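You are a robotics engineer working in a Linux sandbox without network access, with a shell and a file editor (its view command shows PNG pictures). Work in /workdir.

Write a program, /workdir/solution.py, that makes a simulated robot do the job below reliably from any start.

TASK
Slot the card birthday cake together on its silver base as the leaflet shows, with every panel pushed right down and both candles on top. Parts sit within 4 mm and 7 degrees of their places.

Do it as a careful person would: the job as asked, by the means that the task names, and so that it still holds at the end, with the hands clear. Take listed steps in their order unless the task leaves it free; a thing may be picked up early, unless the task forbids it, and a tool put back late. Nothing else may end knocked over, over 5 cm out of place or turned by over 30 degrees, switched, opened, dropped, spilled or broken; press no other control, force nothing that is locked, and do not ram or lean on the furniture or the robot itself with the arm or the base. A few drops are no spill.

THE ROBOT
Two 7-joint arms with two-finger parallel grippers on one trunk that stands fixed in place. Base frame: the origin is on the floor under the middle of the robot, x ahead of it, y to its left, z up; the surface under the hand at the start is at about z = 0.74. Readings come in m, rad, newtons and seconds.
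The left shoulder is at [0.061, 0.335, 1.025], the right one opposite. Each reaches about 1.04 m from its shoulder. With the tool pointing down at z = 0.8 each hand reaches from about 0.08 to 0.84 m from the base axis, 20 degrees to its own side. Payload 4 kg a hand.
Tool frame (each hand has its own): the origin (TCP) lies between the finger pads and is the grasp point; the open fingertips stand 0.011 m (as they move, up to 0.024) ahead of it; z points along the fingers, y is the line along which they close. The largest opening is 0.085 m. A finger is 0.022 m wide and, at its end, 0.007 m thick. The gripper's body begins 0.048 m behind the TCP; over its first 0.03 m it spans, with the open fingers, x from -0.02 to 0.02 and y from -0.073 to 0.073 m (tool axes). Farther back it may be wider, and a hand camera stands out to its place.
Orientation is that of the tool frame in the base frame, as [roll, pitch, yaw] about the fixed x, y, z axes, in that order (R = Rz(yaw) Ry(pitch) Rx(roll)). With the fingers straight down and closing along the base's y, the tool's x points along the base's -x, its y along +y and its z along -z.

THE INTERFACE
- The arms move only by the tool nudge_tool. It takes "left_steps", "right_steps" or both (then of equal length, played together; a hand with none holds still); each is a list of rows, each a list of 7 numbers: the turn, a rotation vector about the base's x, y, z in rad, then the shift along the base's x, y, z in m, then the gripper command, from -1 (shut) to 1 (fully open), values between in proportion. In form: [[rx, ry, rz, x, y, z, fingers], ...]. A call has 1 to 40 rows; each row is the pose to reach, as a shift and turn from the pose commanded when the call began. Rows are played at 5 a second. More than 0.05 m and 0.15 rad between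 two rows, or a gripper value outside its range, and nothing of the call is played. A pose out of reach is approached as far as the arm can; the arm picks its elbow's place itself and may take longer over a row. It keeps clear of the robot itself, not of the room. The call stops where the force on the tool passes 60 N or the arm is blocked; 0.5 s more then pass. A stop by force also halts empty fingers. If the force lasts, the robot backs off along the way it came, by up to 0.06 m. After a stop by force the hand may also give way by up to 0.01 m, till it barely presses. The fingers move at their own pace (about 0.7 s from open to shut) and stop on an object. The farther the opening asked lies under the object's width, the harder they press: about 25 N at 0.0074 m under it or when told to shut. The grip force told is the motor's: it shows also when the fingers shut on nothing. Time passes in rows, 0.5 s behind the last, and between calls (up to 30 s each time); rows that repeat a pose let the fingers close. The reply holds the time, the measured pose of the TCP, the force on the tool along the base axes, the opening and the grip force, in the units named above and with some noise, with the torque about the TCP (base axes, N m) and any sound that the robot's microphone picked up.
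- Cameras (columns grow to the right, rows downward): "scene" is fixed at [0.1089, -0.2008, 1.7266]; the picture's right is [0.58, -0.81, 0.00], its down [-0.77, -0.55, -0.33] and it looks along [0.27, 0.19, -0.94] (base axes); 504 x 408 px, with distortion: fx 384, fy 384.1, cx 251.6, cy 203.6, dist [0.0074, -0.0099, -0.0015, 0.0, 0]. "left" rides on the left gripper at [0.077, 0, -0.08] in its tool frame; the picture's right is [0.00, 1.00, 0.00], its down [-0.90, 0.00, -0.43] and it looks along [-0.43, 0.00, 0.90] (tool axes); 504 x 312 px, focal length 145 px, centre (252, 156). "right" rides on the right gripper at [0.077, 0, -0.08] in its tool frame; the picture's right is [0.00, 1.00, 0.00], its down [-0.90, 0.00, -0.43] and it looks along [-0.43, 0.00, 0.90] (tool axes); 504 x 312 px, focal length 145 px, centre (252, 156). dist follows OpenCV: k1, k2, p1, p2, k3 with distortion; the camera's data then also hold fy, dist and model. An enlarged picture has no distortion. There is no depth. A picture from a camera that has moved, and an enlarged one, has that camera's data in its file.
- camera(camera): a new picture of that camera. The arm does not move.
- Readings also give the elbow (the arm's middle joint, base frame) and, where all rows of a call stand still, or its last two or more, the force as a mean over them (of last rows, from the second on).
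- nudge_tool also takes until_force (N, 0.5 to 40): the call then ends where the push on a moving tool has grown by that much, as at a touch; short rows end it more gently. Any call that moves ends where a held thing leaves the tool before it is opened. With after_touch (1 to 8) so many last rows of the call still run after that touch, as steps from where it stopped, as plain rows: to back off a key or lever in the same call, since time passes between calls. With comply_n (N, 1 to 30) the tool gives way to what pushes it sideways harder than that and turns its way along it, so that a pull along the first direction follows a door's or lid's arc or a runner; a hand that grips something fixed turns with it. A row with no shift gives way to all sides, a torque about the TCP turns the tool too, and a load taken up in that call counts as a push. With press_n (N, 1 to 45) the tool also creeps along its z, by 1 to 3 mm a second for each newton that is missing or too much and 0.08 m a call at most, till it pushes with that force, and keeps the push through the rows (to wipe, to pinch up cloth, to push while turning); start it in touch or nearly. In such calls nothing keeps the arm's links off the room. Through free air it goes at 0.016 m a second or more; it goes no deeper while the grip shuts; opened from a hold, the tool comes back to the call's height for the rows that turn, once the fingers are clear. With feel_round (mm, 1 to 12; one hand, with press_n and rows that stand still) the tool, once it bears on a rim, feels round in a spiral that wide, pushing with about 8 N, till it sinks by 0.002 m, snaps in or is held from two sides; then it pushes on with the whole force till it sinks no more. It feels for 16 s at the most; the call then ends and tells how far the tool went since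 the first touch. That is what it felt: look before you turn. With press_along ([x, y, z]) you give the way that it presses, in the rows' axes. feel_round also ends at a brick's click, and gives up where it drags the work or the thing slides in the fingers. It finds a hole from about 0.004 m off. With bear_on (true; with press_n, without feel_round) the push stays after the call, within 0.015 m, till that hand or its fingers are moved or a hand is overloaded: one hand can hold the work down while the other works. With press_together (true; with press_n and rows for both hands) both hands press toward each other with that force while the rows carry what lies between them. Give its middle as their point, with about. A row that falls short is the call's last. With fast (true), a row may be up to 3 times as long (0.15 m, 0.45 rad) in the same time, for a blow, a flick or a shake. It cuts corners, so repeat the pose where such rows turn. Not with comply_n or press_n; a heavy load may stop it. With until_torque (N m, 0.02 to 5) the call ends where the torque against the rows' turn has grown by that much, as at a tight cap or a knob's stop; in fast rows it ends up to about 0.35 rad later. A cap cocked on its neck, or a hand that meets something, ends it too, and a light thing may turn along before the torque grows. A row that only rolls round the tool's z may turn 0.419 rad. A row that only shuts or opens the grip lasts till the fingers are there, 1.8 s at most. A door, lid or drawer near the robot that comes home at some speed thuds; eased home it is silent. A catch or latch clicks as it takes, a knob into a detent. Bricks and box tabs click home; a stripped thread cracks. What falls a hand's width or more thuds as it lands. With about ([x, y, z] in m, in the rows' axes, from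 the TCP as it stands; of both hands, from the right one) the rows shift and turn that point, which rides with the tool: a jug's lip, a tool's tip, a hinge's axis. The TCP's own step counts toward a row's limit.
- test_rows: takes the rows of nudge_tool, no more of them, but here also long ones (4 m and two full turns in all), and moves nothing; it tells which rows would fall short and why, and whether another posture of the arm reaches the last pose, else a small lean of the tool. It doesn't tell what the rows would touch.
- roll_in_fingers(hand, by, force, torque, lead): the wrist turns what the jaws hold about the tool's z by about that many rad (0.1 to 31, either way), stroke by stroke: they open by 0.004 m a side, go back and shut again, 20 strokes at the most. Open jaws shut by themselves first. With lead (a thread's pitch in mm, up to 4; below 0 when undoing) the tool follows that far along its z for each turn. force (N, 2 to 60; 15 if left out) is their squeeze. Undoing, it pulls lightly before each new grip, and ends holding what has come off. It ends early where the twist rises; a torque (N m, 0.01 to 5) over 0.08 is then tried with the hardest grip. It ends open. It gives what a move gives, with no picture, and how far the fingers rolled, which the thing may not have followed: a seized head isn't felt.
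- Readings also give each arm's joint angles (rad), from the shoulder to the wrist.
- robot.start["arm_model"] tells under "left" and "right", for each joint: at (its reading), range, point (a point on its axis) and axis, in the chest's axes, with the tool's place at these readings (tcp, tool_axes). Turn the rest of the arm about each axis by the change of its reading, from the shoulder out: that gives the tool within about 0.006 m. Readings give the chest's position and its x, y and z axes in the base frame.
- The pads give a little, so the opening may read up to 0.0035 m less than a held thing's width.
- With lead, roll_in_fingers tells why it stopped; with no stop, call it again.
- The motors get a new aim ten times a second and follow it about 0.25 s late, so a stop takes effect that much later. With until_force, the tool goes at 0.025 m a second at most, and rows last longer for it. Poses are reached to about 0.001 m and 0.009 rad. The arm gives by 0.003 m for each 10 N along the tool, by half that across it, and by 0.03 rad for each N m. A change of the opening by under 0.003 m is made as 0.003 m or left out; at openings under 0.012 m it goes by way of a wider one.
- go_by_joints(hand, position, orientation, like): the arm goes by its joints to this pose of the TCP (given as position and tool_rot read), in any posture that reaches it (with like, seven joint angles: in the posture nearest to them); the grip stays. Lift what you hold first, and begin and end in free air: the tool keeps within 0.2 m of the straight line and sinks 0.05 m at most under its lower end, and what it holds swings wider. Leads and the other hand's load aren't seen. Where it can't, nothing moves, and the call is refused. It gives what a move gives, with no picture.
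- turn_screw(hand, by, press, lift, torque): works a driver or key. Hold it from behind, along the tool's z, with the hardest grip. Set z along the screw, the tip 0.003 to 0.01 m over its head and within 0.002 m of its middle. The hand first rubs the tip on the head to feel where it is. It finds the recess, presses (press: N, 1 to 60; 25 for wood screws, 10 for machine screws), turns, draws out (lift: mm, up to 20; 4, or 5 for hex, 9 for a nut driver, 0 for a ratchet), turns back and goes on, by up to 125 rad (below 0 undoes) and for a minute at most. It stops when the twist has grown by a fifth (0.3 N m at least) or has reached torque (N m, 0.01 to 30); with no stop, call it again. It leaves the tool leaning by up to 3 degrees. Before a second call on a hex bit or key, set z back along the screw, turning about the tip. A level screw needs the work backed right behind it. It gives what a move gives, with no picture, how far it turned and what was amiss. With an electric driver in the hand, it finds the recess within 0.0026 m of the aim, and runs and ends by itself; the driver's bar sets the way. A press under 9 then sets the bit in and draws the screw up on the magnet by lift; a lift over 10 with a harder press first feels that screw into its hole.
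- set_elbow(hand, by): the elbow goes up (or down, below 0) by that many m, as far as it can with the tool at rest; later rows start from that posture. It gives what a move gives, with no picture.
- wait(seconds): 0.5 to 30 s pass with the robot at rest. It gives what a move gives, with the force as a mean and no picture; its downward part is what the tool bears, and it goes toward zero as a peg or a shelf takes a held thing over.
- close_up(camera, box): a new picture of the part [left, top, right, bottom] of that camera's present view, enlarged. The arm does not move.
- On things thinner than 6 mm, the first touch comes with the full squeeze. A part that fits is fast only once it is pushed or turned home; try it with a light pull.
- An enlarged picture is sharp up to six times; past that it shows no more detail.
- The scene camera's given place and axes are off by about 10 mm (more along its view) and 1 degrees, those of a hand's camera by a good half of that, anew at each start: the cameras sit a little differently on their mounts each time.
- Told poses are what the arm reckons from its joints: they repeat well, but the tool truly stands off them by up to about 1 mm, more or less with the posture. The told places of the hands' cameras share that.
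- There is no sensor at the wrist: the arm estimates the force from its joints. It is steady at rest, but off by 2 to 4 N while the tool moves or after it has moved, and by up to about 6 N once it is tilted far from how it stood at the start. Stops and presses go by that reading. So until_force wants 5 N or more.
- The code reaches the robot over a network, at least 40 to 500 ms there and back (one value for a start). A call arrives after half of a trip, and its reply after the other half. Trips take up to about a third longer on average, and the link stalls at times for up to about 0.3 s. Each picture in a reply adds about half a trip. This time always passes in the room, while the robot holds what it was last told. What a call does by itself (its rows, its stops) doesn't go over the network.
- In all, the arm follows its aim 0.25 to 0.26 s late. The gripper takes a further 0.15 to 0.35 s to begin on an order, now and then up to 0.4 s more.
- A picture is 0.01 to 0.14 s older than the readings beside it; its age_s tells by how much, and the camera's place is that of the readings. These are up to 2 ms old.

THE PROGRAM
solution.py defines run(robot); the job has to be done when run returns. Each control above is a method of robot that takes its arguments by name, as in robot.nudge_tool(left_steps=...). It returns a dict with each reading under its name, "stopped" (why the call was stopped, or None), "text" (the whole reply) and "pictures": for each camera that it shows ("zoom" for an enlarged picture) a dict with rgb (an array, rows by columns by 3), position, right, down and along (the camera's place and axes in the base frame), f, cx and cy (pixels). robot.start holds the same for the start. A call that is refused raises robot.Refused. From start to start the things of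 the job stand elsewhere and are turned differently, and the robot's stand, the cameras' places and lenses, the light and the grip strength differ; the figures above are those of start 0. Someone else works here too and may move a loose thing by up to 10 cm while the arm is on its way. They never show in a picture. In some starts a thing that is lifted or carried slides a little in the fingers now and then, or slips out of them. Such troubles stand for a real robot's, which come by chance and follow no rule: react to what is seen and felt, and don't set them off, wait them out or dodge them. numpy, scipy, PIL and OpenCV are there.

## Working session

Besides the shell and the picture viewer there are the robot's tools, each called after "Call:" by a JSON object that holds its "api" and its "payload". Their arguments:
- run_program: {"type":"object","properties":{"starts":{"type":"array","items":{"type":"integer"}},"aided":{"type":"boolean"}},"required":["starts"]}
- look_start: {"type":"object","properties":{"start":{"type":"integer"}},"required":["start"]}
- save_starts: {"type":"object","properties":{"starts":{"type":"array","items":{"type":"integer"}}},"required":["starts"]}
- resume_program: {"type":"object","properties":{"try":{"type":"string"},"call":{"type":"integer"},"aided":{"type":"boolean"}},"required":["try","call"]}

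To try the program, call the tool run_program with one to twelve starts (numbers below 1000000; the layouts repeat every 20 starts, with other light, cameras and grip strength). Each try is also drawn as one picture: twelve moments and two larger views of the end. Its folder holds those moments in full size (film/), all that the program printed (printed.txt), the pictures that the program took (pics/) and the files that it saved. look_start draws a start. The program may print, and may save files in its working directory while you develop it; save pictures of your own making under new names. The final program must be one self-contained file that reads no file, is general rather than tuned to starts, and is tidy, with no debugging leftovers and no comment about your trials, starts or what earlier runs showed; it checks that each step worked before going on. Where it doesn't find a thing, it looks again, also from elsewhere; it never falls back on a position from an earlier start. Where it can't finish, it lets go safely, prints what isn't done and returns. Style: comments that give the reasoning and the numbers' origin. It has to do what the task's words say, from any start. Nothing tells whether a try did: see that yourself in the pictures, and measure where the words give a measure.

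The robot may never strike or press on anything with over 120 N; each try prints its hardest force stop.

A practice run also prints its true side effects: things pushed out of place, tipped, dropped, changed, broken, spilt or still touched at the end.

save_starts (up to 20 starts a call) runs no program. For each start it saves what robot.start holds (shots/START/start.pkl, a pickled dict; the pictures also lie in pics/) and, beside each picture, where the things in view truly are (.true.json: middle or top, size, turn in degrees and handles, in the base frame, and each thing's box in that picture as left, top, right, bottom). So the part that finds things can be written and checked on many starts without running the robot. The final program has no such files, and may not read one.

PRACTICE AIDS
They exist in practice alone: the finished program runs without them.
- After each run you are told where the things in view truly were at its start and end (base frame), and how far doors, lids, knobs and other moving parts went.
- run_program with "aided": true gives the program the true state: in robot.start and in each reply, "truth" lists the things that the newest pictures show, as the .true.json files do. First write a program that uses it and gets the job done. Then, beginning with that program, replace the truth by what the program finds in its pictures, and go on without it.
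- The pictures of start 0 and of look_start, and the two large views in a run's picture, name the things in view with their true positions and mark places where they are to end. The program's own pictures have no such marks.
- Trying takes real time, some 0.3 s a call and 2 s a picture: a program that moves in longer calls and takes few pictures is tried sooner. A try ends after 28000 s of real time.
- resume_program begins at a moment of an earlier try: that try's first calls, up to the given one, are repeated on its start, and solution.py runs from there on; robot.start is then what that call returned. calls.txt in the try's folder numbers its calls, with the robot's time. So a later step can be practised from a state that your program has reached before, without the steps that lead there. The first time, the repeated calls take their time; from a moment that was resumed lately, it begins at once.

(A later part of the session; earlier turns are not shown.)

View /tmp/films.png

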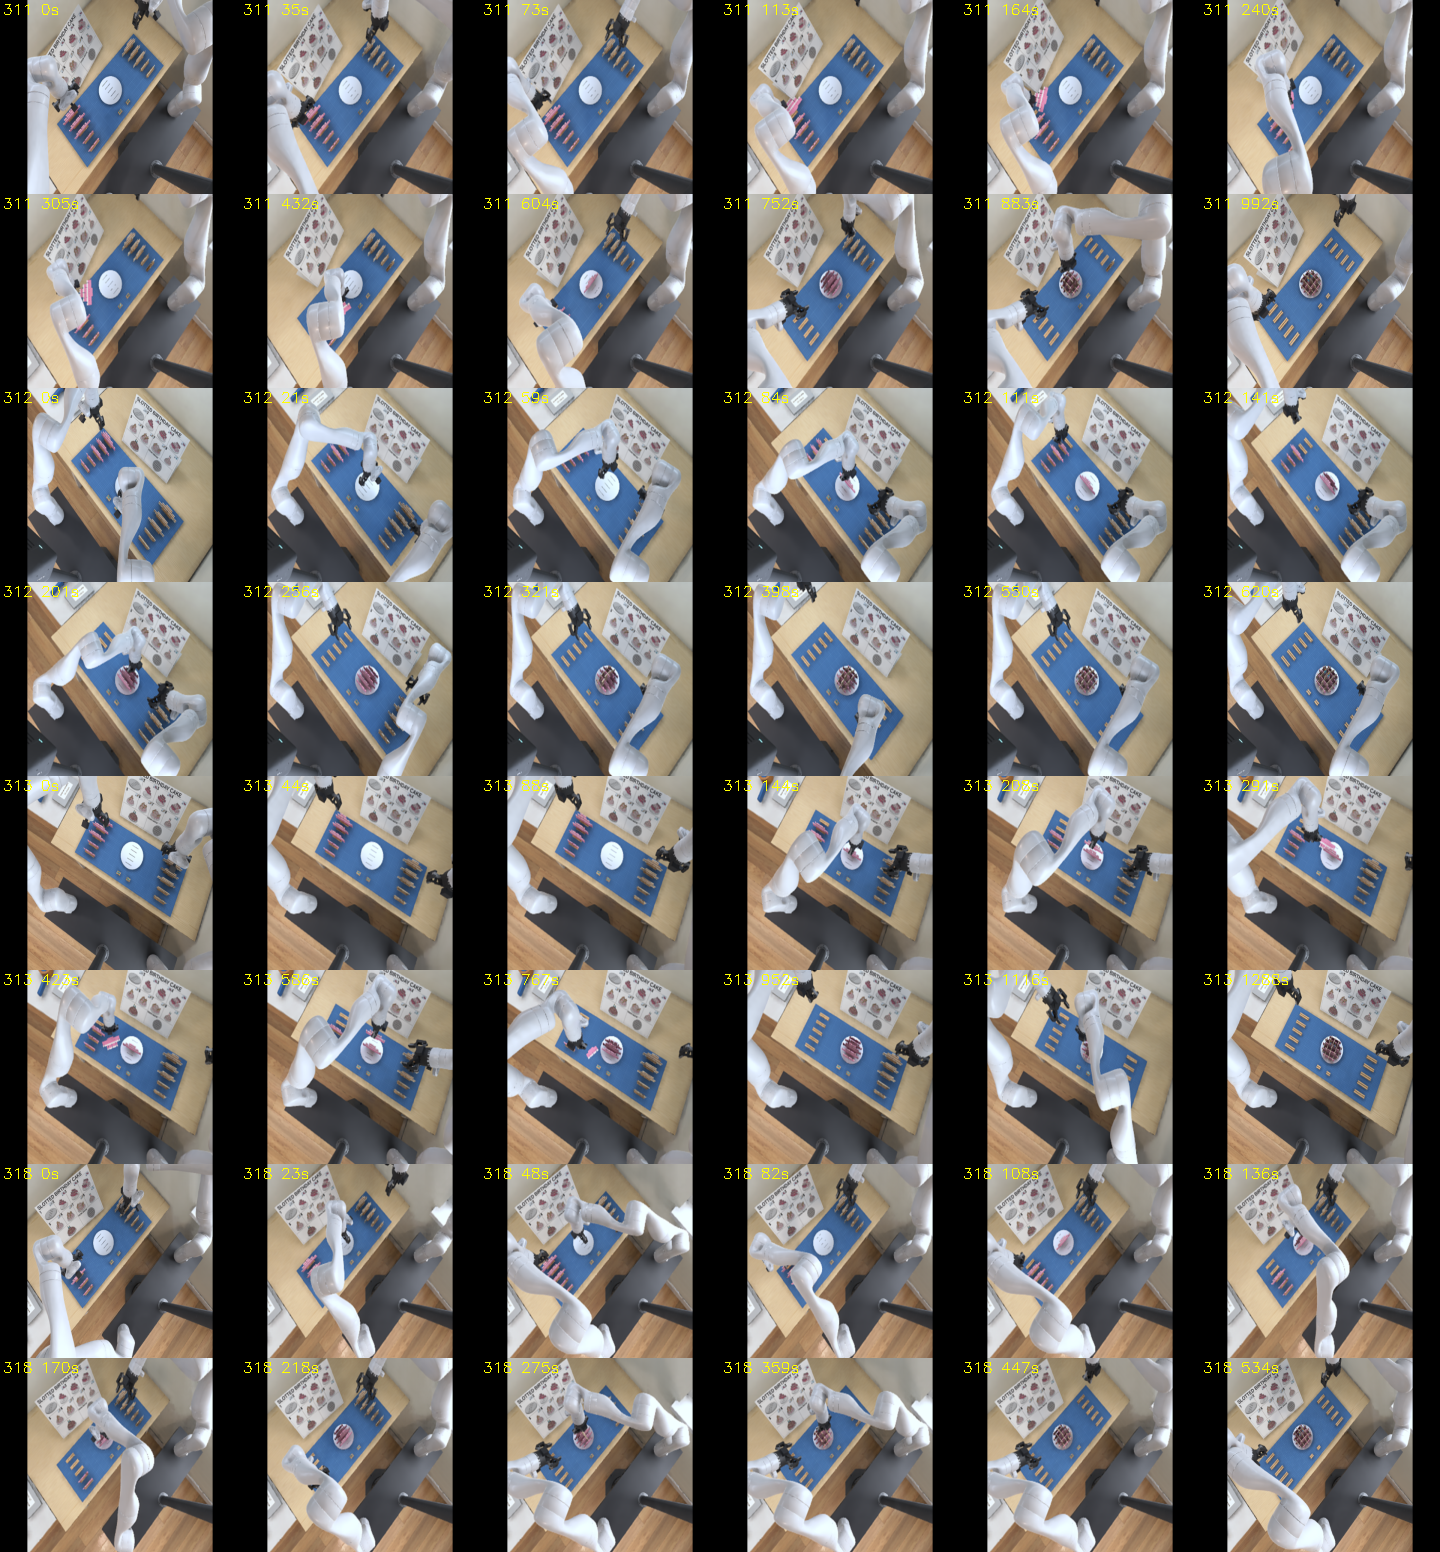

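View /tmp/s312.png

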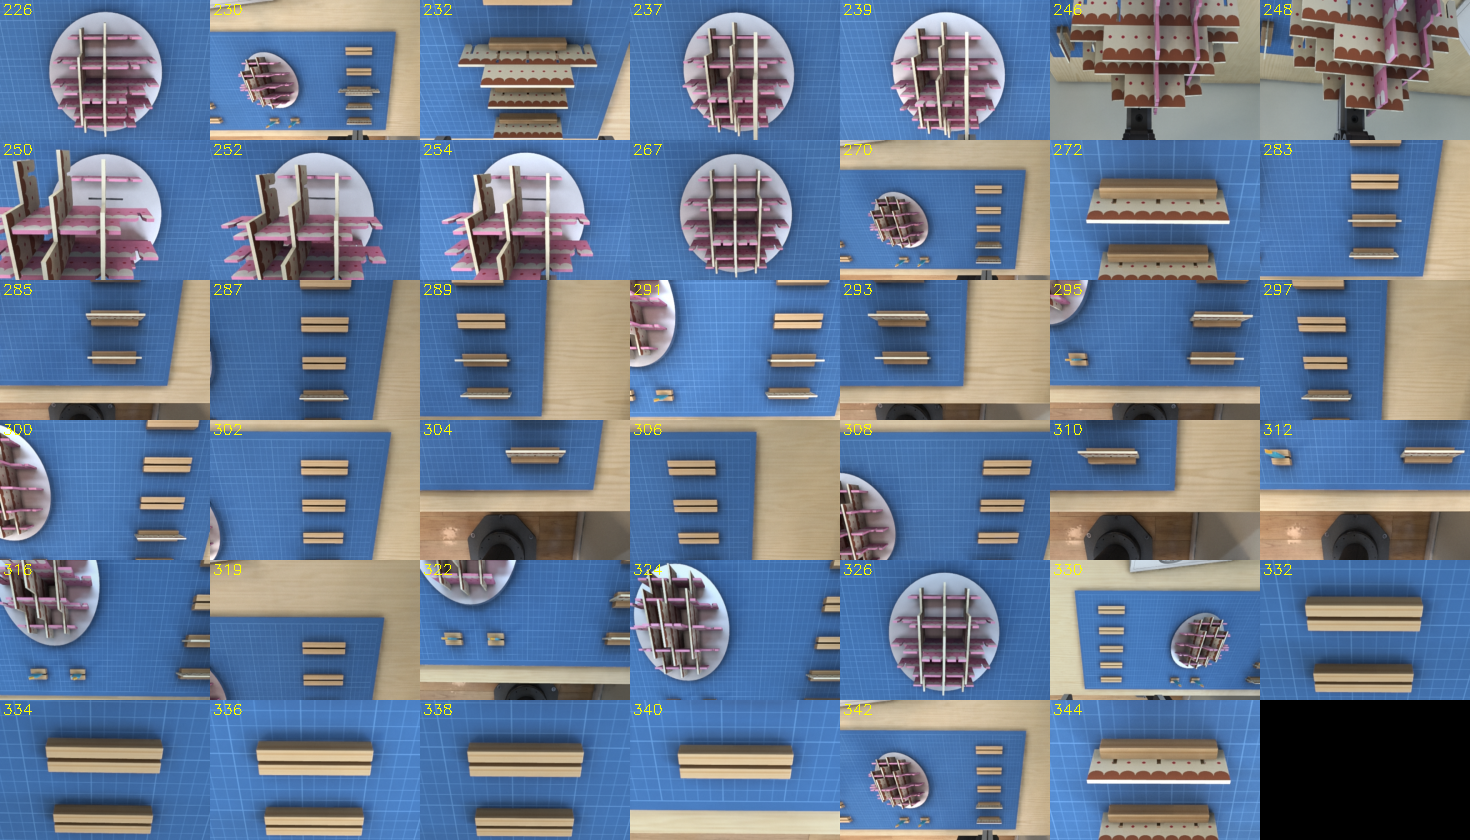

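View /tmp/s313.png

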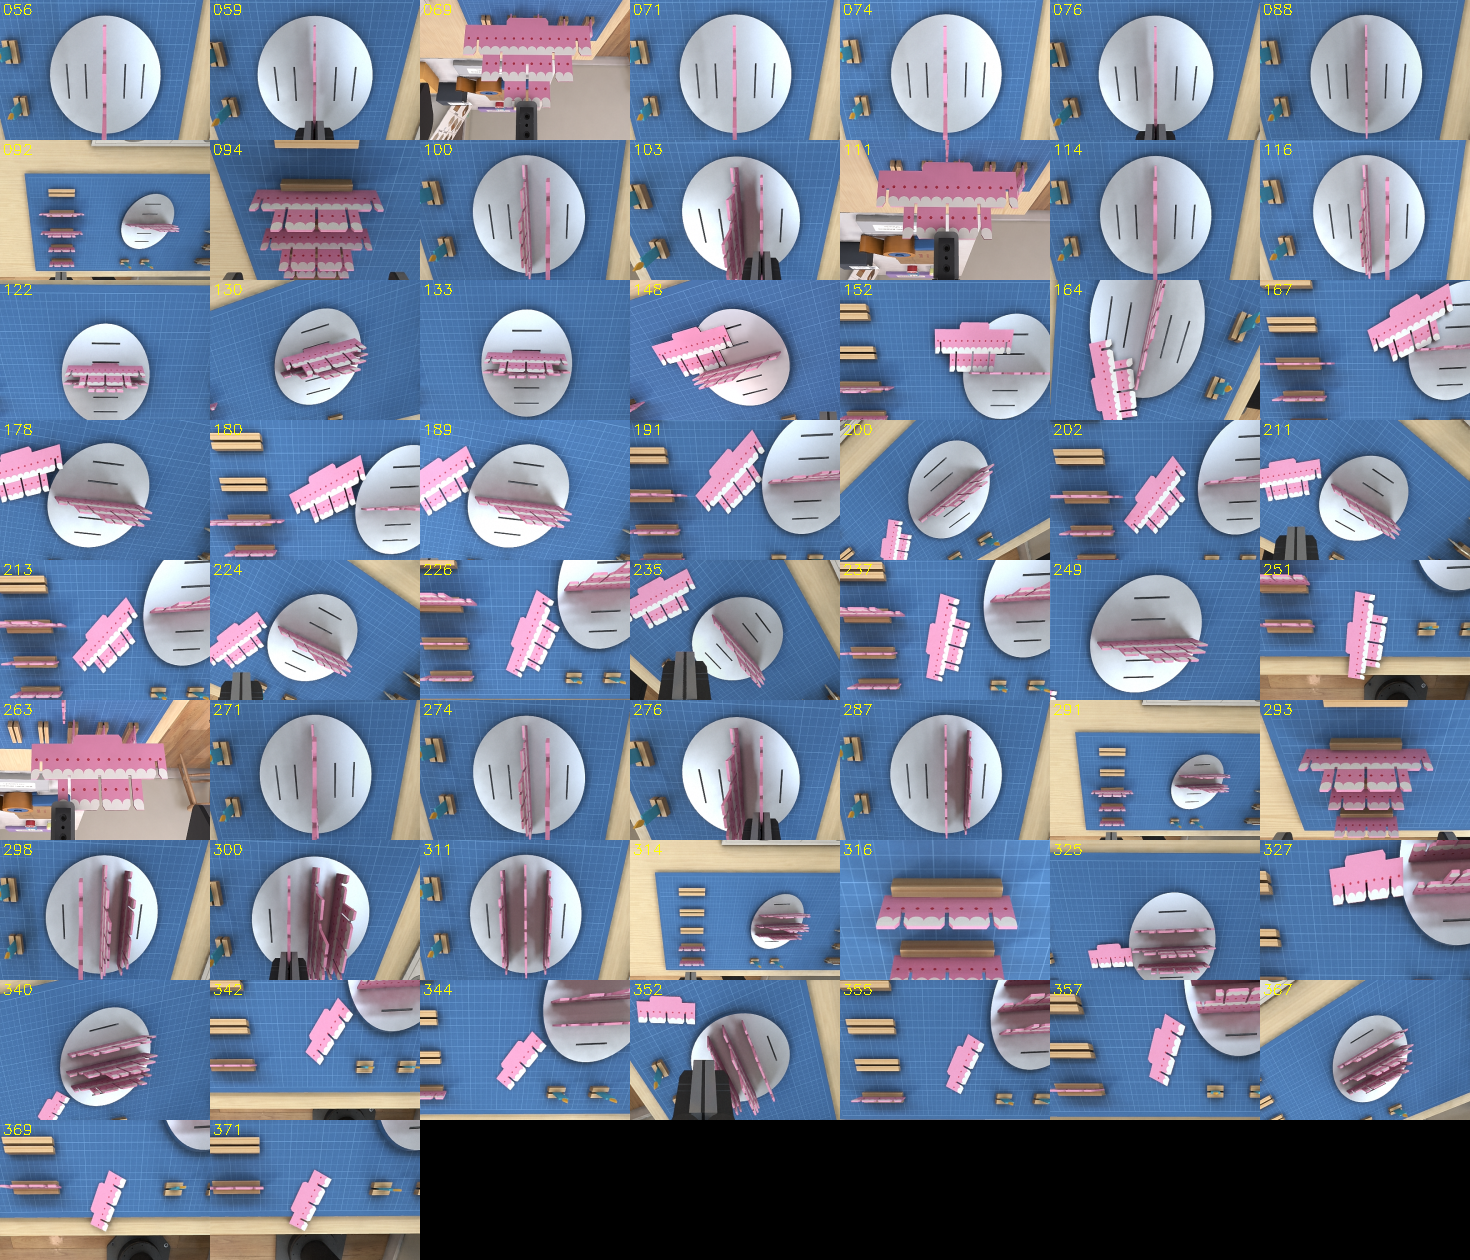

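```bash
cd /workdir && sed -n 1160,1650p solution.py
```

```text
LOOK = 0.13               # the tool while it looks at a standing part
TRAVEL = 0.2              # the empty tool
HOVER = 0.23              # the same when going by the joints, which may sink by 0.05
OVERVIEW = 0.3


class Aim:
    """How likely a slot is to lie so far off where it was seen, along the card and across it.

    The cameras are good to about 1 mm. Most of that error is the same from one part to the
    next, so what the taps tell is kept for the next part of the kind.
    """
    STEP = 0.1 * MM

    def __init__(self, play):
        self.play = np.array(play)
        self.offsets = grid([0, 0, 0], 4 * MM, self.STEP)
        self.chance = np.exp(-(length(self.offsets) / MM) ** 2 / 2)

    def best(self):
        catches = ndimage.gaussian_filter(self.chance, 0.6 * self.play / self.STEP, mode="constant")
        return self.offsets[np.unravel_index(catches.argmax(), catches.shape)]

    def note(self, offset, went_in):
        fits = 0.9 * np.exp(-length((self.offsets - offset)[..., :2] / self.play) ** 4) + 0.02
        self.chance *= fits if went_in else 1 - fits
        if went_in:
            self.chance = ndimage.gaussian_filter(self.chance, 0.5 * MM / self.STEP)


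class Job:
    def __init__(self, robot):
        self.robot = robot
        self.hands = [Hand(robot, "left"), Hand(robot, "right")]    # the worker, the watcher
        self.base = None
        self.board = None         # points all over its top
        self.stands = {}          # each part's pose in its holder
        self.parts = leaflet()
        self.todo = list(self.parts)
        self.aims = {(hand, colour): Aim(PLAY[colour]) for hand in self.hands for colour in PLAY}

    @property
    def worker(self):
        return self.hands[0]

    @property
    def watcher(self):
        return self.hands[1]

    def over_base(self, x, y, z):
        return self.base.p + [x, y, z]

    def do(self):
        self.find_base()
        self.calibrate(self.worker)
        self.go_aside(self.worker)
        self.calibrate(self.watcher)
        self.take_stock()
        while self.todo:
            self.add(self.todo[0])
            self.todo.pop(0)
        self.stand_up([part for part in self.parts if not part.tiers])

    # ---- the base and the cameras

    def find_base(self):
        """Look for the base from beside the table's middle, then from nearer and farther."""
        for x in (0.45, 0.35, 0.55):
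            for hand in self.hands:
                hand.unwind([x, hand.side * 0.3, TABLE + 0.34])
            middle = [0.5, 0, TABLE + BOARD_THICKNESS + BASE_THICKNESS]
            scene = View(self.robot.camera(camera="scene")["pictures"]["scene"])
            views = [scene] + [hand.look() for hand in self.hands]
            spots = [spot_base(view, middle, 0.35) for view in views]
            place, score = max(spots, key=lambda spot: spot[1])
            if score > DISC_SCORE:
                self.base = upright(place)
                return
        raise Trouble("the base is nowhere to be seen")

    def respot_base(self, hand):
        """Find the base anew in a whole picture: it is loose, and may have been moved."""
        place, score = spot_base(hand.look(), self.base.p, 0.15)
        if score > DISC_SCORE:
            self.base = Pose(place, self.base.R)

    def calibrate(self, hand):
        """Find how the hand's camera really sits, and the base with it.

        Three views half a turn apart in all swing the camera round the tool's axis, which
        shows where that axis is. A fourth, slanted one from aside fixes the heights.
        """
        for _ in range(3):
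            hand.move(pointing_down(self.over_base(0, 0, TRAVEL), hand.neutral))
            self.respot_base(hand)
            sightings = []
            for quarters in (1, 2, 3):
                hand.move(pointing_down(self.over_base(0, 0, 0.11), hand.side * quarters * QUARTER))
                seen, edges = empty_base_edges(hand.look(self.base(BASE_BOX * 1.1)), self.base)
                self.base = seen.at_height(self.base.p[2])
                sightings.append(edges)
            self.watch(hand)
            sightings.append(empty_base_edges(hand.look(self.base(BASE_BOX * 1.1)), self.base)[1])
            mount, base, misfit = fit_mount(sightings, self.base)
            # A view has 210 edge points; those of a good fit lie within about 0.15 mm.
            fewest = min(len(edges.points) for edges in sightings)
            if fewest > 80 and np.mean(abs(misfit) < 0.5) > 0.85:
                hand.mount, self.base = mount, base
                return
        raise Trouble(f"the {hand.name} camera's views of the base do not agree")

    def go_high(self, hand, p):
        """Go up, and over to there in a plain posture."""
        if hand.aim.p[2] < self.base.p[2] + HOVER - 0.01:
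            hand.move(hand.rise_to(self.base.p[2] + HOVER))
        hand.unwind(p)

    def go_aside(self, hand, ahead=0.0, out=0.29):
        """Go high over the hand's half of the board, well clear of the other hand."""
        self.go_high(hand, self.over_base(ahead, hand.side * out, OVERVIEW))

    def watch(self, hand, swing=0.0):
        """Stand beside the base, looking across it with the fingers out of the picture."""
        beside = pointing_down([0, hand.side * 0.21, 0.23], hand.inward, lean=0.7)
        post = upright(self.base.p, hand.side * swing) * beside
        if length(hand.aim.p - post.p) > 0.015:
            hand.move(hand.rise_to(self.base.p[2] + TRAVEL), post, opening=WIDE)

    def empty_slots(self):
        return np.array([part.place.p[0] for part in self.todo if part.colour == "pink"])

    def see_base(self, slots=()):
        """Measure the base with the worker's camera, which shares the errors of its arm.

        Returns how far it has moved.
        """
        hand, before = self.worker, self.base
        for _ in range(3):
            view = hand.look(self.base(BASE_BOX))
            base = track_base(view, self.base, slots)
            if base:
                self.base = base if len(self.empty_slots()) else align_base(view, base)
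                return length(base.p - before.p)
            self.respot_base(hand)
        raise Trouble("the base is not in view")

    def see_slots(self):
        """Measure the base from over its middle, where all the empty slots are in view."""
        hand = self.worker
        over = pointing_down(self.over_base(0, 0, TRAVEL), self.seat(self.todo[0]).yaw)
        hand.move(hand.rise_to(over.p[2]), over)
        self.see_base(self.empty_slots())

    # ---- finding and taking a part

    def overview(self, hand, ahead=0.0):
        """A picture of the hand's half of the board."""
        self.go_aside(hand, ahead)
        half = corners([-0.22, -hand.side * 0.1, 0], [0.2, hand.side * 0.45, 0])
        return hand.look(self.base.p + half)

    def take_stock(self):
        """Note the board and where the parts wait, to steer a fallen one past them."""
        views = [self.overview(hand) for hand in self.hands[::-1]]
        places = grid(self.base.p - Z * BASE_THICKNESS, 0.48, 1.5 * MM)
        self.board = np.vstack([places[board_area(view, places)] for view in views])
        for part in self.parts:
            for guess in (guess for view in views for guess in survey(view, self.base, part)):
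                if all(length((guess.p - other.p)[:2]) > 0.025 for other in self.stands.values()):
                    self.stands[part] = guess
                    break

    def find(self, part):
        """Where the part stands, or None; the hand on whose side that is becomes the worker."""
        emptied = [pose.p for other, pose in self.stands.items() if other not in self.todo]
        for ahead, swing in ((0, 0), (-0.06, 0.35), (0.04, -0.35)):
            for _ in self.hands:
                guesses = survey(self.overview(self.worker, ahead), self.base, part)
                # An empty holder looks much like a small panel, so those come last.
                guesses.sort(key=lambda guess: any(length(guess.p - p) < 0.025 for p in emptied))
                for guess in guesses:
                    pose = self.look_closely(part, guess, swing)
                    if pose:
                        return pose
                self.hands.reverse()
        return None

    def look_closely(self, part, guess, swing):
        """Look at the part's face, about 35 degrees from above, from beyond it."""
        hand = self.worker
        yaw = nearest_yaw(guess.yaw + QUARTER, hand.neutral) + swing
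        for lean in np.linspace(0.3, 0, 7):       # upright enough to be within reach
            spot = upright(guess.p, yaw)(-X * lean / 15)
            tool = pointing_down(spot, yaw, lean).at_height(self.base.p[2] + LOOK)
            if hand.reach(tool) < WRIST_FAR:
                break
        travel = self.base.p[2] + TRAVEL
        hand.move(hand.rise_to(travel), tool.at_height(travel), tool, opening=WIDE)
        return match_standing(hand.look(guess(part.box(15 * MM))), part, guess)

    def grip_pose(self, part, pose):
        """The tool's pose to take the part that stands there."""
        hand = self.worker

        def tool(along, lean):
            tips = [along, 0, part.height - part.grip_depth]
            return tool_at(pose * pointing_down(tips, lean=lean))

        if hand.reach(tool(part.grip_along, 0)) > WRIST_NEAR:
            return tool(part.grip_along, 0)
        # Too near the shoulder: take it towards the end (45 mm out clears the crossing panel
        # at 30 mm) and lean the wrist away along the card.
        away = np.sign((pose.p - hand.shoulder) @ pose.R[:, 0])
        along = away * min(45 * MM, part.width / 2) if part.tiers else 0
        for lean in np.linspace(0, 0.35, 15):
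            if hand.reach(tool(along, -away * lean)) > WRIST_NEAR:
                break
        return tool(along, -away * lean)

    def grip(self, part, pose):
        """Bring the open fingers down over the standing part, and shut them on its faces."""
        hand = self.worker
        if hand.push(self.grip_pose(part, pose)) < 3 * MM:
            hand.set_fingers(SHUT)
            if CARD / 2 < hand.width < 2 * CARD:
                hand.note_hold(hand.pose.inverse() * pose)
                return
        self.let_go()
        raise Slipped("the fingers missed it")

    def take(self, part, pose):
        """Take the part that stands there, while the watcher stands by."""
        hand = self.worker
        self.watch(self.watcher)
        # Of the two ways round, take the one that leaves the wrist room for the turn to its place.
        wanted = hand.side * (2.5 if part.tiers else 1.5) * QUARTER
        pose = upright(pose.p, nearest_yaw(pose.yaw, wanted))
        tool = self.grip_pose(part, pose)
        over = tool.at_height(self.base.p[2] + LOOK)
        hand.move(hand.rise_to(over.p[2]), over, tool.shifted(Z * (part.grip_depth + 10 * MM)),
                  opening=APPROACH)
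        self.grip(part, pose)
        for twin, stand in list(self.stands.items()):     # it may have taken the other of two
            if part in self.stands and twin.name == part.name and length(stand.p - pose.p) < 0.025:
                self.stands[twin], self.stands[part] = self.stands[part], stand

    def set_down(self, part):
        """Stand the held part on the board, with the fingers loosely round it; returns its pose."""
        hand = self.worker
        foot = self.over_base(-0.04, hand.side * 0.15, part.tab - BASE_THICKNESS)
        if hand.held.R[0, 2] < 0.6:
            spot = upright(foot, hand.neutral)
            self.carry(part, spot)
        else:
            # A scooped candle lies 70 degrees askew in the fingers, so the tool has to lean. Rows
            # would swing the elbow out for that; at this yaw the wrist does it within its ranges.
            spot = upright(foot, hand.side * 1.0)
            self.go_aside(hand)
            hand.swing(self.holding_at(spot).at_height(self.base.p[2] + HOVER),
                       [-0.1, 0.8, 0, 1.5, -0.8, 1.7, 2.6])
        hand.move(self.holding_at(spot.shifted(Z * 0.03)))
        hand.push(self.holding_at(spot.shifted(-Z * 4 * MM)))
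        hand.held = None
        # Bearing down with 10 N as they open, the fingers get 3 mm farther over a shallow hold.
        hand.move(hand.pose.shifted(-Z * 3 * MM), opening=12 * MM)
        return spot

    def regrip(self, part):
        """Take a fresh, straight grip on the held part."""
        self.inspect(part)
        self.grip(part, self.set_down(part))
        if not part.tiers:                        # righting the tool has swung the elbow inward
            self.go_aside(self.worker)
        self.see_slots()

    def retrieve(self, part, near, radius):
        """Pick the part up if it lies fallen within the radius; False if it is not seen there."""
        rescue = Rescue(self, part)
        pose = rescue.search(near, radius)
        if pose:
            rescue.pick_up(pose)
            self.regrip(part)
        return bool(pose)

    def fetch(self, part):
        """Take the part from where it stands, or else from wherever it lies."""
        self.see_slots()
        pose = self.find(part)
        if pose:
            self.take(part, pose)
        elif not self.retrieve(part, self.base.p, 0.45):
            raise Trouble(f"the {part.name} was not found")

    # ---- putting it in

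    def holding_at(self, pose):
        """The tool's pose that brings the held part to this pose."""
        return pose * self.worker.held.inverse()

    def carry(self, part, pose):
        """Draw the held part straight up, gently at first, and bring it high over this pose."""
        hand = self.worker
        z = self.base.p[2] + (CARRY + part.tab if part.tiers else CARRY_CANDLE)
        now = hand.aim * hand.held
        way = [now.shifted(Z * 8 * MM), now.at_height(z), pose.at_height(z)]
        hand.move(*map(self.holding_at, way))

    def inspect(self, part):
        """Show the part's face to the watcher over the base, to see how it lies in the fingers."""
        hand = self.worker
        # With the tool upright over the middle, the arm gets there however the part is held.
        self.carry(part, pointing_down(self.base.p, hand.neutral) * hand.held)
        for swing in (0, 0.25):
            self.watch(self.watcher, swing)
            guess = hand.pose * hand.held
            pose = match_held(self.watcher.look(guess(part.box(20 * MM))), part, guess)
            if pose:
                hand.note_hold(hand.pose.inverse() * pose)
                return

    def seat(self, part):
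        """The part's place on the base, turned the way round that suits the wrist."""
        place = self.base * part.place
        return upright(place.p, nearest_yaw(place.yaw, self.worker.side * 2.5 * QUARTER))

    def lower(self, part):
        """Tap with the held part till its slot takes it, and lower it; True if it is in.

        A tap asks for 4 mm more than the slot's mouth allows, which makes about 6 N. Heights
        are good to about 1 mm, so a part that bears 2 mm early has slid in the fingers.
        """
        hand, aim = self.worker, self.aims[self.worker, part.colour]
        for _ in range(5):
            offset = aim.best()
            over, tap = (self.holding_at(self.seat(part) * Pose(offset + Z * (part.catch + height)))
                         for height in (3 * MM, -4 * MM))
            over_mouth = hand.push(over, over, tap) - 4 * MM
            if over_mouth > 2 * MM:
                return False
            aim.note(offset, went_in=over_mouth < -2 * MM)
            if over_mouth < -2 * MM:
                return self.sink(part, offset)
        return False

    def sink(self, part, offset):
        """Slide the part down its slot; True if it got past the last crossing, 17 mm over its seat.

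        A pink panel can lean by 3 degrees, which puts it 2 mm beside a cream one's slit. So where
        the part sticks, it is raised a little and tried to both sides.
        """
        hand = self.worker
        for along, rise in ((0, 0), (2 * MM, 4 * MM), (-2 * MM, 4 * MM)):
            end = self.holding_at(self.seat(part) * Pose(offset + X * along + Z * part.release))
            way = [end.at_height(hand.aim.p[2] + rise)] if rise else []
            if hand.push(*way, end) + part.release < 14 * MM:
                return True
        return False

    def put_in(self, part):
        """Bring the held part into its place; True if it went in."""
        for attempt in range(4):
            if attempt:
                self.inspect(part)
                self.see_slots()
            self.carry(part, self.seat(part))
            self.see_base()
            # However far it may have slid in the fingers, it hangs clear at this height.
            rise = part.catch + part.grip_depth + 3 * MM
            clear = self.holding_at(self.seat(part)).shifted(Z * rise)
            self.worker.move(clear.at_height(self.worker.aim.p[2]), clear)
            if self.see_base() < 3 * MM and self.lower(part):
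                return True
        return False

    def let_go(self):
        """Take any push off, open just enough, and draw the fingers straight up."""
        hand = self.worker
        hand.held = None
        hand.play([hand.pose])
        hand.set_fingers(max(RELEASE, hand.opening))
        hand.move(hand.aim.shifted(Z * 0.035), step=0.02)

    def press_down(self, part):
        """Push on the panel's top edge with the shut fingertips; True if that edge is home.

        Touch tells a height to 0.6 mm and the cameras that of the base to 0.9 mm.
        """
        hand = self.worker
        tool = tool_at(self.seat(part) * pointing_down([part.grip_along, 0, part.height]))
        over = tool.shifted(Z * 0.025)
        hand.move(over.at_height(max(over.p[2], hand.aim.p[2])), over, opening=SHUT)
        proud = hand.push(tool.shifted(-Z * 6 * MM)) - 6 * MM
        hand.move(over)
        return abs(proud) < 3 * MM

    def is_home(self, part):
        """Check the part just let go: a panel by pushing it down, a candle by sight."""
        if part.tiers:
            return self.press_down(part)
        self.watch(self.worker)
        return self.see_candle(part) is not None

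    def add(self, part):
        """Put one part on the cake, and check that it is there."""
        lost = None               # where it got away, or was let go
        setbacks = 0
        for _ in range(8):
            try:
                if self.worker.held:
                    self.regrip(part)
                elif lost is None:
                    self.fetch(part)
                elif not self.retrieve(part, lost, 0.19):
                    # Over its place it may have dropped right in.
                    if abs(flat(lost - self.seat(part).p)) < 0.06 and self.is_home(part):
                        return
                    self.fetch(part)
                if self.put_in(part):
                    lost = self.seat(part).p
                    self.let_go()
                    if self.is_home(part):
                        return
            except Slipped:
                lost = self.worker.pose.p
            except (Trouble, self.robot.Refused) as trouble:
                setbacks += 1
                if setbacks == 3 or isinstance(trouble, Lost):
                    raise
        raise Trouble(f"the {part.name} would not go into its place")

    # ---- the candles

    def see_candle(self, part):
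        """The pose of the candle on the cake, or None.

        From its own side, its lowest 25 mm show against the tall cream panel.
        """
        seat = self.base * part.place
        hand = max(self.hands, key=lambda hand: hand.side * part.place.p[1])
        for swing in (0, 0.25):
            self.watch(hand, swing)
            pose = match_candle(hand.look(seat(part.box(15 * MM))), seat, 0, 25 * MM,
                                [5 * MM, 0, 4 * MM, 0, 0.2, 0])
            if pose and abs(pose.p[2] - seat.p[2]) < 3.5 * MM:
                return pose
        return None

    def stand_up(self, candles):
        """See that the candles stand upright, and right those that lean.

        A candle balances on the pink panel's edge within 3 degrees, or tips over to 9.
        """
        shifts = np.zeros(len(candles))
        for _ in range(8):
            poses = [self.see_candle(part) for part in candles]
            if not all(poses):
                raise Trouble("a candle is not in its place")
            leans = np.array([pose.R[:, 2] @ self.base.R[:, 0] for pose in poses])
            worst = abs(leans).argmax()
            if abs(leans[worst]) < np.radians(4.5):
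                return
            self.cage(candles[worst], shifts[worst])
            self.watch(self.worker)
            shifts[worst] -= np.sign(leans[worst]) * MM
        raise Trouble("a candle leans")

    def cage(self, part, shift):
        """Bring the fingers up to both edges of a candle, 1.5 mm short of squeezing it."""
        hand = self.worker
        tips = (self.base * part.place)([shift, 0, CANDLE_BODY - 8 * MM])
        tool = tool_at(pointing_down(tips, self.base.yaw + hand.inward))
        hand.move(tool.at_height(self.base.p[2] + TRAVEL), tool.shifted(Z * 0.03), opening=40 * MM)
        if hand.push(tool) < 3 * MM:
            hand.set_fingers(CANDLE_WIDTH + 1.5 * MM)
            hand.set_fingers(30 * MM)
        self.let_go()

    def finish(self):
        """Take both hands clear. What one still holds is first set down on the board."""
        if self.base is None:                     # they have not come down yet
            return
        if self.worker.held:
            with suppress(Trouble, self.robot.Refused):
                self.set_down(self.todo[0])
                self.let_go()
        for hand in self.hands:
            with suppress(Trouble, self.robot.Refused):
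                self.go_aside(hand)


class Rescue:
```

```bash
cd /workdir && sed -n 194,232p runs/059_start312/calls.txt | tr '\n' ';'; echo; sed -n 780,930p solution.py
```

```text
194 320.8 s go_by_joints;195 320.9 s close_up;196 323.8 s nudge_tool;197 323.8 s close_up;198 327.9 s nudge_tool;199 329.8 s nudge_tool;200 331.0 s nudge_tool;201 334.7 s nudge_tool;202 334.8 s close_up;203 336.1 s nudge_tool;204 336.2 s close_up;205 338.6 s nudge_tool;206 340.6 s nudge_tool;207 342.2 s nudge_tool;208 344.8 s nudge_tool;209 346.4 s nudge_tool;210 346.4 s close_up;211 347.8 s nudge_tool;212 347.9 s close_up;213 349.2 s nudge_tool;214 349.2 s close_up;215 350.8 s nudge_tool;216 350.9 s close_up;217 352.3 s nudge_tool;218 352.3 s close_up;219 354.8 s nudge_tool;220 357.5 s nudge_tool;221 359.1 s nudge_tool;222 361.0 s nudge_tool;223 361.8 s nudge_tool;224 362.9 s nudge_tool;225 364.0 s nudge_tool;226 365.2 s nudge_tool;227 367.3 s nudge_tool;228 368.3 s nudge_tool;229 369.6 s nudge_tool;230 369.7 s close_up;231 370.9 s nudge_tool;232 373.3 s go_by_joints;
WRIST = 0.31                                      # the wrist behind it, from the arm's model
WRIST_NEAR, WRIST_FAR = 0.275, 0.69               # from the shoulder, short of the elbow's stops
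WIDE, APPROACH, RELEASE, SHUT = 85 * MM, 22 * MM, 14 * MM, 0.0      # openings
ROW_SHIFT, ROW_TURN, ROWS = 0.048, 0.145, 40      # just within what nudge_tool takes


def pointing_down(p, yaw=0.0, lean=0.0):
    """A tool pose; the lean tips the fingers the way that the camera looks."""
    return Pose(p, turn(Z * yaw) @ turn(-Y * lean) @ np.diag([-1, 1, -1]))


def tool_at(tips):
    """The tool's pose that has its shut fingertips at this pose."""
    return tips * Pose(-Z * FINGERTIP)


class Hand:
    """One arm with its gripper and camera.

    The last joint is in the middle of its range at a yaw of half a turn, so the hands work
    within about a quarter turn of that. Turning further (towards inward) swings the elbow in,
    away from the room's walls.
    """

    def __init__(self, robot, name):
        self.robot, self.name = robot, name
        self.side = 1 if name == "left" else -1
        self.neutral, self.inward = self.side * 2 * QUARTER, self.side * 3 * QUARTER
        self.shoulder = SHOULDER * [1, self.side, 1]
        self.read(robot.start)
        self.aim = self.pose                      # the pose that rows count from
        self.opening = WIDE
        self.held = None                          # the held part's frame in the tool's
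        self.lens = View(robot.start["pictures"][name])
        self.camera = self.pose.inverse() * self.lens.told
        self.mount = Pose()

    def read(self, reply):
        R = Rotation.from_euler("xyz", reply[self.name + "_tool_rot"]).as_matrix()
        self.pose = Pose(reply[self.name + "_position"], R)
        self.width = reply[self.name + "_width"]

    def check_hold(self):
        if self.held and self.width < CARD / 2:
            self.held = None
            raise Slipped("it slipped out of the fingers")

    def note_hold(self, held):
        """Note where the part lies in the fingers. The pads hold it square and in their middle."""
        self.held = Pose(held.p * [1, 0, 1], turn(np.cross(held.R[:, 1], Y)) @ held.R)

    def reach(self, tool):
        """Distance from the shoulder to the wrist."""
        return length(tool(-Z * WRIST) - self.shoulder)

    def reaches(self, tool):
        """Whether the arm gets there. It needs 0.08 m beside the other's shoulder and elbow."""
        across = -self.side * tool.p[1]
        return WRIST_NEAR < self.reach(tool) < WRIST_FAR and across < SHOULDER[1] - 0.08

    def look(self, points=None):
        """A picture, enlarged round the points if there are any."""
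        if points is None:
            picture = self.robot.camera(camera=self.name)["pictures"][self.name]
        else:
            pixels = self.lens.project(points, self.pose * self.camera * self.mount)
            low = np.clip(pixels.min(axis=0), 0, self.lens.size - 20)
            high = np.clip(pixels.max(axis=0), low + 20, self.lens.size)
            box = np.r_[low, high].tolist()
            picture = self.robot.close_up(camera=self.name, box=box)["pictures"]["zoom"]
        return View(picture, self.mount)

    def play(self, poses, **options):
        """Play these poses as rows; returns why the arm stopped, if it did."""
        for first in range(0, len(poses), ROWS):
            chunk = poses[first:first + ROWS]
            rows = np.array([[*turn_between(self.aim.R, pose.R), *(pose.p - self.aim.p),
                              2 * self.opening / WIDE - 1] for pose in chunk])
            reply = self.robot.nudge_tool(**{self.name + "_steps": rows.tolist()}, **options)
            self.read(reply)
            self.aim = self.pose if reply["stopped"] else chunk[-1]
            self.check_hold()
            if reply["stopped"]:
                return reply["stopped"]
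        return None

    def way(self, targets, step):
        """Rows along straight legs through the targets, and one more to come to rest."""
        poses = [self.aim]
        for target in targets:
            start = poses[-1]
            shift, rotation = target.p - start.p, turn_between(start.R, target.R)
            count = int(max(length(shift) / step, length(rotation) / ROW_TURN)) + 1
            poses += [Pose(start.p + shift * share, turn(rotation * share) @ start.R)
                      for share in np.arange(1, count + 1) / count]
        return poses[1:] + poses[-1:]

    def arrive(self, target, stopped):
        """Check that the hand got there; short of its aim, rows count from where it is."""
        off = length(self.pose.p - target.p)
        self.aim = self.pose if stopped or off > 1.5 * MM else target
        if stopped or off > 6 * MM:
            raise Trouble(f"the {self.name} hand did not get there: {stopped or 'out of reach'}")

    def move(self, *targets, step=ROW_SHIFT, opening=None):
        """Go through free air."""
        if opening is not None:
            self.opening = opening
        self.arrive(targets[-1], self.play(self.way(targets, step)))

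    def push(self, *targets):
        """Go slowly, and stop at a push of 10 N; returns how far over the last target it ended."""
        self.play(self.way(targets, step=5 * MM), until_force=10)
        return self.pose.p[2] - targets[-1].p[2]

    def set_fingers(self, opening):
        self.opening = opening
        self.play([self.aim])

    def rise_to(self, z):
        """The pose straight above, as the first leg of a move; no lower than the hand is."""
        return self.aim.at_height(max(z, self.aim.p[2]))

    def swing(self, tool, like):
        """Go there by the joints, into the posture nearest to these joint angles."""
        reply = self.robot.go_by_joints(
            hand=self.name, position=tool.p.tolist(), like=like,
            orientation=Rotation.from_matrix(tool.R).as_euler("xyz").tolist())
        self.read(reply)
        self.arrive(tool, reply["stopped"])
        self.check_hold()

    def unwind(self, p):
        """Go there in a plain elbow-up posture.

        Rows leave the elbow to drift a little with each round trip, till a joint is at its end.
        """
        bearing = np.angle(flat(p - self.shoulder))
        self.swing(pointing_down(p, self.neutral), [-self.side * bearing, 0.3, 0, 1.6, 0, 1.3, 0])


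# -------------------------------------------------------------------- pushing a fallen part

# Boxes round the shut gripper and its camera, in mm: from and to along the tool's x, half the
# size along its y, and the height over the fingertips at which each begins.
GRIPPER = [(-11, 11, 11, 0), (-13, 13, 32, 38), (-17, 17, 45, 49), (-25, 25, 60, 68),
           (25, 100, 25, 85)]
FINGER_X, FINGER_Y = 11 * MM, 7 * MM              # half the size of the shut tips
PUSH_STEP = 2 * MM
TRAVELS = np.arange(70)[:, None] * PUSH_STEP      # the lengths of push that are thought through
```

```bash
cd /workdir && python3 - <<'E'
import cv2,numpy as np
T=[]
for n in (239,246,248,250,252,254):
    im=cv2.imread(f'runs/059_start312/pics/{n}_zoom.png')
    h,w=im.shape[:2]; s=min(480/w,420/h); im=cv2.resize(im,None,fx=s,fy=s,interpolation=cv2.INTER_AREA)
    c=np.zeros((420,480,3),np.uint8); c[:im.shape[0],:im.shape[1]]=im
    cv2.putText(c,str(n),(2,16),0,0.6,(0,255,255),2); T.append(c)
cv2.imwrite('/tmp/a.png',np.vstack([np.hstack(T[:3]),np.hstack(T[3:])]))
E
cat dev/wrap.py | head -80; cat dev/rs.sh; cat build.sh
```

```text
# ======== dev wrapper ========
import pickle as _pk, traceback as _tb, time as _time, functools as _ft
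_LOG=open('log.txt','w'); _REC=[]; _ST={'truth':[], 'clock':0,'last':None}
def _log(*a):
    print('%6.1f'%_ST['clock'],*a,file=_LOG,flush=True)
def _pack(o):
    o=dict(o)
    if o.get('pictures'):
        o['pictures']={k:{**p,'rgb':cv2.imencode('.png',p['rgb'])[1].tobytes()} for k,p in o['pictures'].items()}
    return o
class _Rec:
    def __init__(s,r):
        s._r=r; s.start=r.start; s.Refused=r.Refused; _REC.append(('start',{},_pack(r.start))); _ST['truth']=r.start.get('truth',[])
    def __getattr__(s,n):
        def f(**kw):
            try: o=getattr(s._r,n)(**kw)
            except s.Refused as e:
                _REC.append((n,kw,str(e))); _log('REFUSED',n,e); raise
            _REC.append((n,kw,_pack(o)))
            if 'truth' in o: _ST['truth']=o['truth']
            if 'clock' in o: _ST['clock']=o['clock']
            if 'left_position' in o: _ST['last']=o
            if o.get('stopped') and 'until_force' not in kw: _log('STOP #%d'%(len(_REC)-1),o['stopped'])
            for l in o['text'].split('\n'):
                if 'out of reach' in l or 'sound' in l.lower() or 'thud' in l: _log('TEXT #%d'%(len(_REC)-1),l[:200])
            return o
        return f
def _r(v,k=1): return np.round(np.array(v)*1e3,k).tolist()
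def _terr(name,c):
    T=[t for t in _ST['truth'] if name in t['name']]
    if not T: return ''
    t=min(T,key=lambda t:length(t['centre']-c)); return 'err %s tyaw %s ttilt %s'%(_r(c-t['centre']),t['yaw'],t['tilt'])
def _after(owner,name,say):
    f=owner[name] if isinstance(owner,dict) else getattr(owner,name)
    @_ft.wraps(f)
    def g(*a,**k):
        t=_time.process_time(); r=f(*a,**k)
        try: _log('#%d'%(len(_REC)-1),name,say(r,*a,**k),'(%.1fs)'%(_time.process_time()-t) if _time.process_time()-t>1 else '')
        except Exception as e: _log(name,'logfail',repr(e))
        return r
    if isinstance(owner,dict): owner[name]=g
    else: setattr(owner,name,g)
def _mid(part,pose): return pose(Z*(part.height-part.tab)/2)
_G=globals()
_after(_G,'fit_mount',lambda r,s,b:'mount %s base %s yaw %.4f good %.2f n %s %s'%(_r(r[0].p),_r(r[1].p),r[1].yaw,np.mean(abs(r[2])<.5),[len(e.points) for e in s],_terr('slotted',r[1].p-Z*.006)))
_after(_G,'track_base',lambda r,v,b,s:r and 'moved %s yaw %.2f %s'%(_r((r.p-b.p)[:2],2),np.degrees(r.yaw),_terr('slotted',r.p-Z*.006)))
_after(_G,'survey',lambda r,v,b,p:'%s %s'%(p.name,[(_r(q.p[:2]-b.p[:2],0),round(np.degrees(q.yaw))) for q in r]))
_after(_G,'match_standing',lambda r,v,p,g:r and 'from guess %s yaw %.1f %s'%(_r(r.p-g.p),np.degrees(r.yaw),_terr(p.name[:9],_mid(p,r))))
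_after(_G,'match_held',lambda r,v,p,g:r and 'from guess %s tilt %.1f %s'%(_r(_mid(p,r)-_mid(p,g)),np.degrees(turn_between(g.R,r.R)@g.R[:,1]),_terr(p.name[:9],_mid(p,r))))
_after(Aim,'note',lambda r,a,o,went_in:'%s %s'%(_r(o[:2]),went_in))
_after(Job,'see_candle',lambda r,j,p:r and 'at %s lean %.1f %s'%(_r(r.p-(j.base*p.place).p),np.degrees(r.R[0,2]),_terr('candle',_mid(p,r))))
_after(Hand,'push',lambda r,h,*t,**k:'short %.1f lat %s F %s %s'%(r*1e3,_r((t[-1].inverse()*h.pose).p[:2],2),_ST['last'][h.name+'_ft_force'],'stop' if _REC[-1][2]['stopped'] else ''))
def _fal(r,v,p,c,k):
    if not r: return None
    return 'at %s up %.0f tilt %.0f %s'%(_r(r(p.outline()).mean(0),0),np.degrees(np.angle(flat(r.R[:,2]))),np.degrees(np.arccos(r.R[2,2])),_terr(p.name[:9],_mid(p,r)))
_after(_G,'match_fallen',_fal)
_after(_G,'match_fallen_candle',lambda r,v,k:_fal(r,v,leaflet()[-1],0,0))
_after(Rescue,'shove',lambda r,s,p:'%s %s -> %s floor %s goal %s cost %.0f'%(s.hand.name,_r(p.start.p-Z*FINGERTIP,0),_r(p.end.p[:2],0),p.on_floor,_r(p.goal[:2],0),p.cost*1e3))
for _n in ('scoop','pinch'): _after(Rescue,_n,lambda r,s,*a:'%s %s width %.1f'%(bool(s.hand.held),s.hand.name,s.hand.width*1e3))
for _n in ('lower','press_down','add','take','regrip','retrieve','cage'):
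    if hasattr(Job,_n): _after(Job,_n,lambda r,j,*a,**k:'%s %s'%(getattr(a[0],'name',''),_r(r) if isinstance(r,float) else r))
_after(Hand,'unwind',lambda r,h,p:'%s off %s q %s'%(h.name,_r(h.pose.p-p),_ST['last'][h.name+'_joint angles']))
_init=Trouble.__init__
def _tinit(s,*a): _log('TROUBLE #%d'%(len(_REC)-1),*a); _init(s,*a)
Trouble.__init__=_tinit
_run=run
def run(robot):
    try: _run(_Rec(robot))
    finally:
        _pk.dump(_REC,open('rec.pkl','wb')); _LOG.flush()
_after(Hand,'swing',lambda r,h,t,like:None if like[6]==0 else 'SWING %s q %s elbow %s'%(h.name,_ST['last'][h.name+'_joint angles'],_ST['last'][h.name+'_elbow']))
_after(Job,'set_down',lambda r,j,p:'q %s elbow %s'%(_ST['last'][j.worker.name+'_joint angles'],_ST['last'][j.worker.name+'_elbow']))
_after(Job,'grip',lambda r,j,p,o:'q %s elbow %s'%(_ST['last'][j.worker.name+'_joint angles'],_ST['last'][j.worker.name+'_elbow']))
#!/bin/bash
# short rescue log of a run
python - "$@" <<'P'
import sys,re
for run in sys.argv[1:]:
    print('==',run); on=False; none=0; push=''; line=''
    for l in open('/workdir/runs/%s/log.txt'%run):
        l=re.sub(r'\.0\b','',l.strip()); w=l.split()
        if 'FORCED' in l or 'slipped out' in l: on=True
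        if not on or re.search(r'unwind|swing None|track_base|note |survey|TROUBLE #\d+ forced',l): continue
        if ' push short' in l: push+=' [%s%s]'%(w[4],'!' if w[-1]=='stop' else ''); continue
        if 'match_fallen None' in l or 'candle None' in l and 'match' in l or 'match_standing None' in l: none+=1; continue
        l=re.sub(r'^\S+ ','',l); l=re.sub(r' \([\d.]+s\)| panel| None| tyaw \S+| cost \d+| score','',l).replace(', ',',').replace('match_','').replace('floor ','')
        m=re.search(r' err \[(.*?)\]',l)
        if m: l=l.replace(m.group(0),' e%.0f'%sum(float(v)**2 for v in m.group(1).split(','))**.5)
        if none: l='(%d none) '%none+l
        if ' shove ' in l: print(l+push,end=' | ')
        elif re.search(' (lower|press_down|take|regrip) ',l) and 'False' not in l: pass
        else: print(l+push)
        none=0; push=''
        if re.search(r'#\d+ add ',l): on=False
P
#!/bin/bash
# build.sh [dev]
cd /workdir
if [ "$1" = dev ]; then cat src/*.py dev/wrap.py > solution.py; else cat src/*.py > solution.py; fi
python -c "import ast;ast.parse(open('solution.py').read())" && wc -l solution.py
```

View /tmp/a.png

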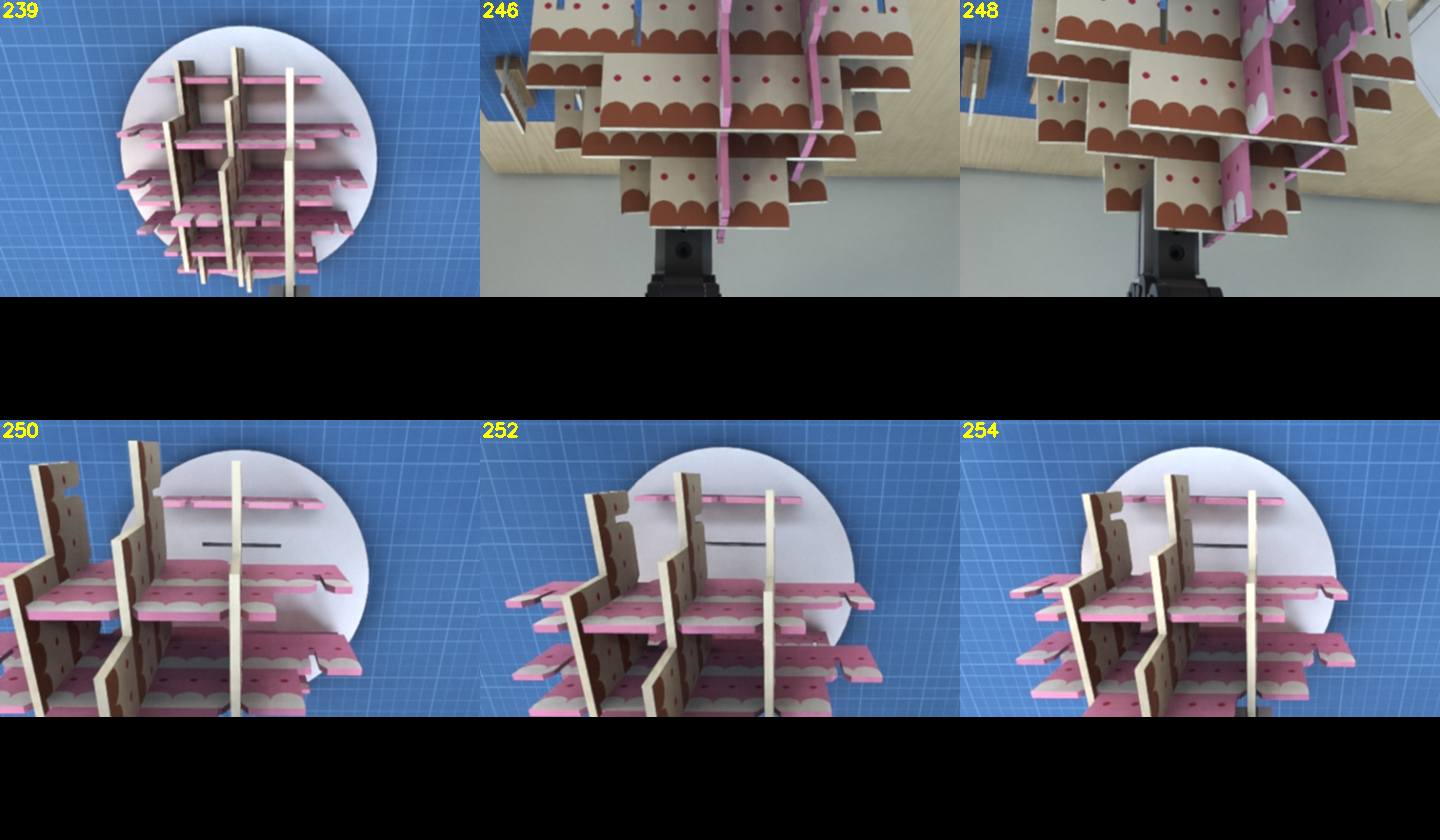

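```bash
cd /workdir && cp solution.py old/final_run058_059.py && cat > solution.py <<'E'
import numpy as np
def show(o):
    print('right', o['right_position'], o['right_tool_rot'], o['right_ft_force'], o['right_ft_torque'], o['right_width'], o.get('stopped'))
    for t in o.get('truth', []):
        if 'panel' in t['name'] or 'base' in t['name']:
            if abs(t['centre'][1]-0.115)<0.1:
                print('  ', t['name'], np.round(np.array(t['centre'])*1e3,1).tolist(), t['yaw'], t['tilt'])
def run(robot):
    show(robot.start)
    o = robot.camera(camera='left')
    show(o)
    print([ (k,v) for k,v in o['truth'][0].items()])
    robot.close_up(camera='left', box=[190,90,320,200])
    robot.close_up(camera='right', box=[170,100,330,260])
E
```

```text
(no output)
```

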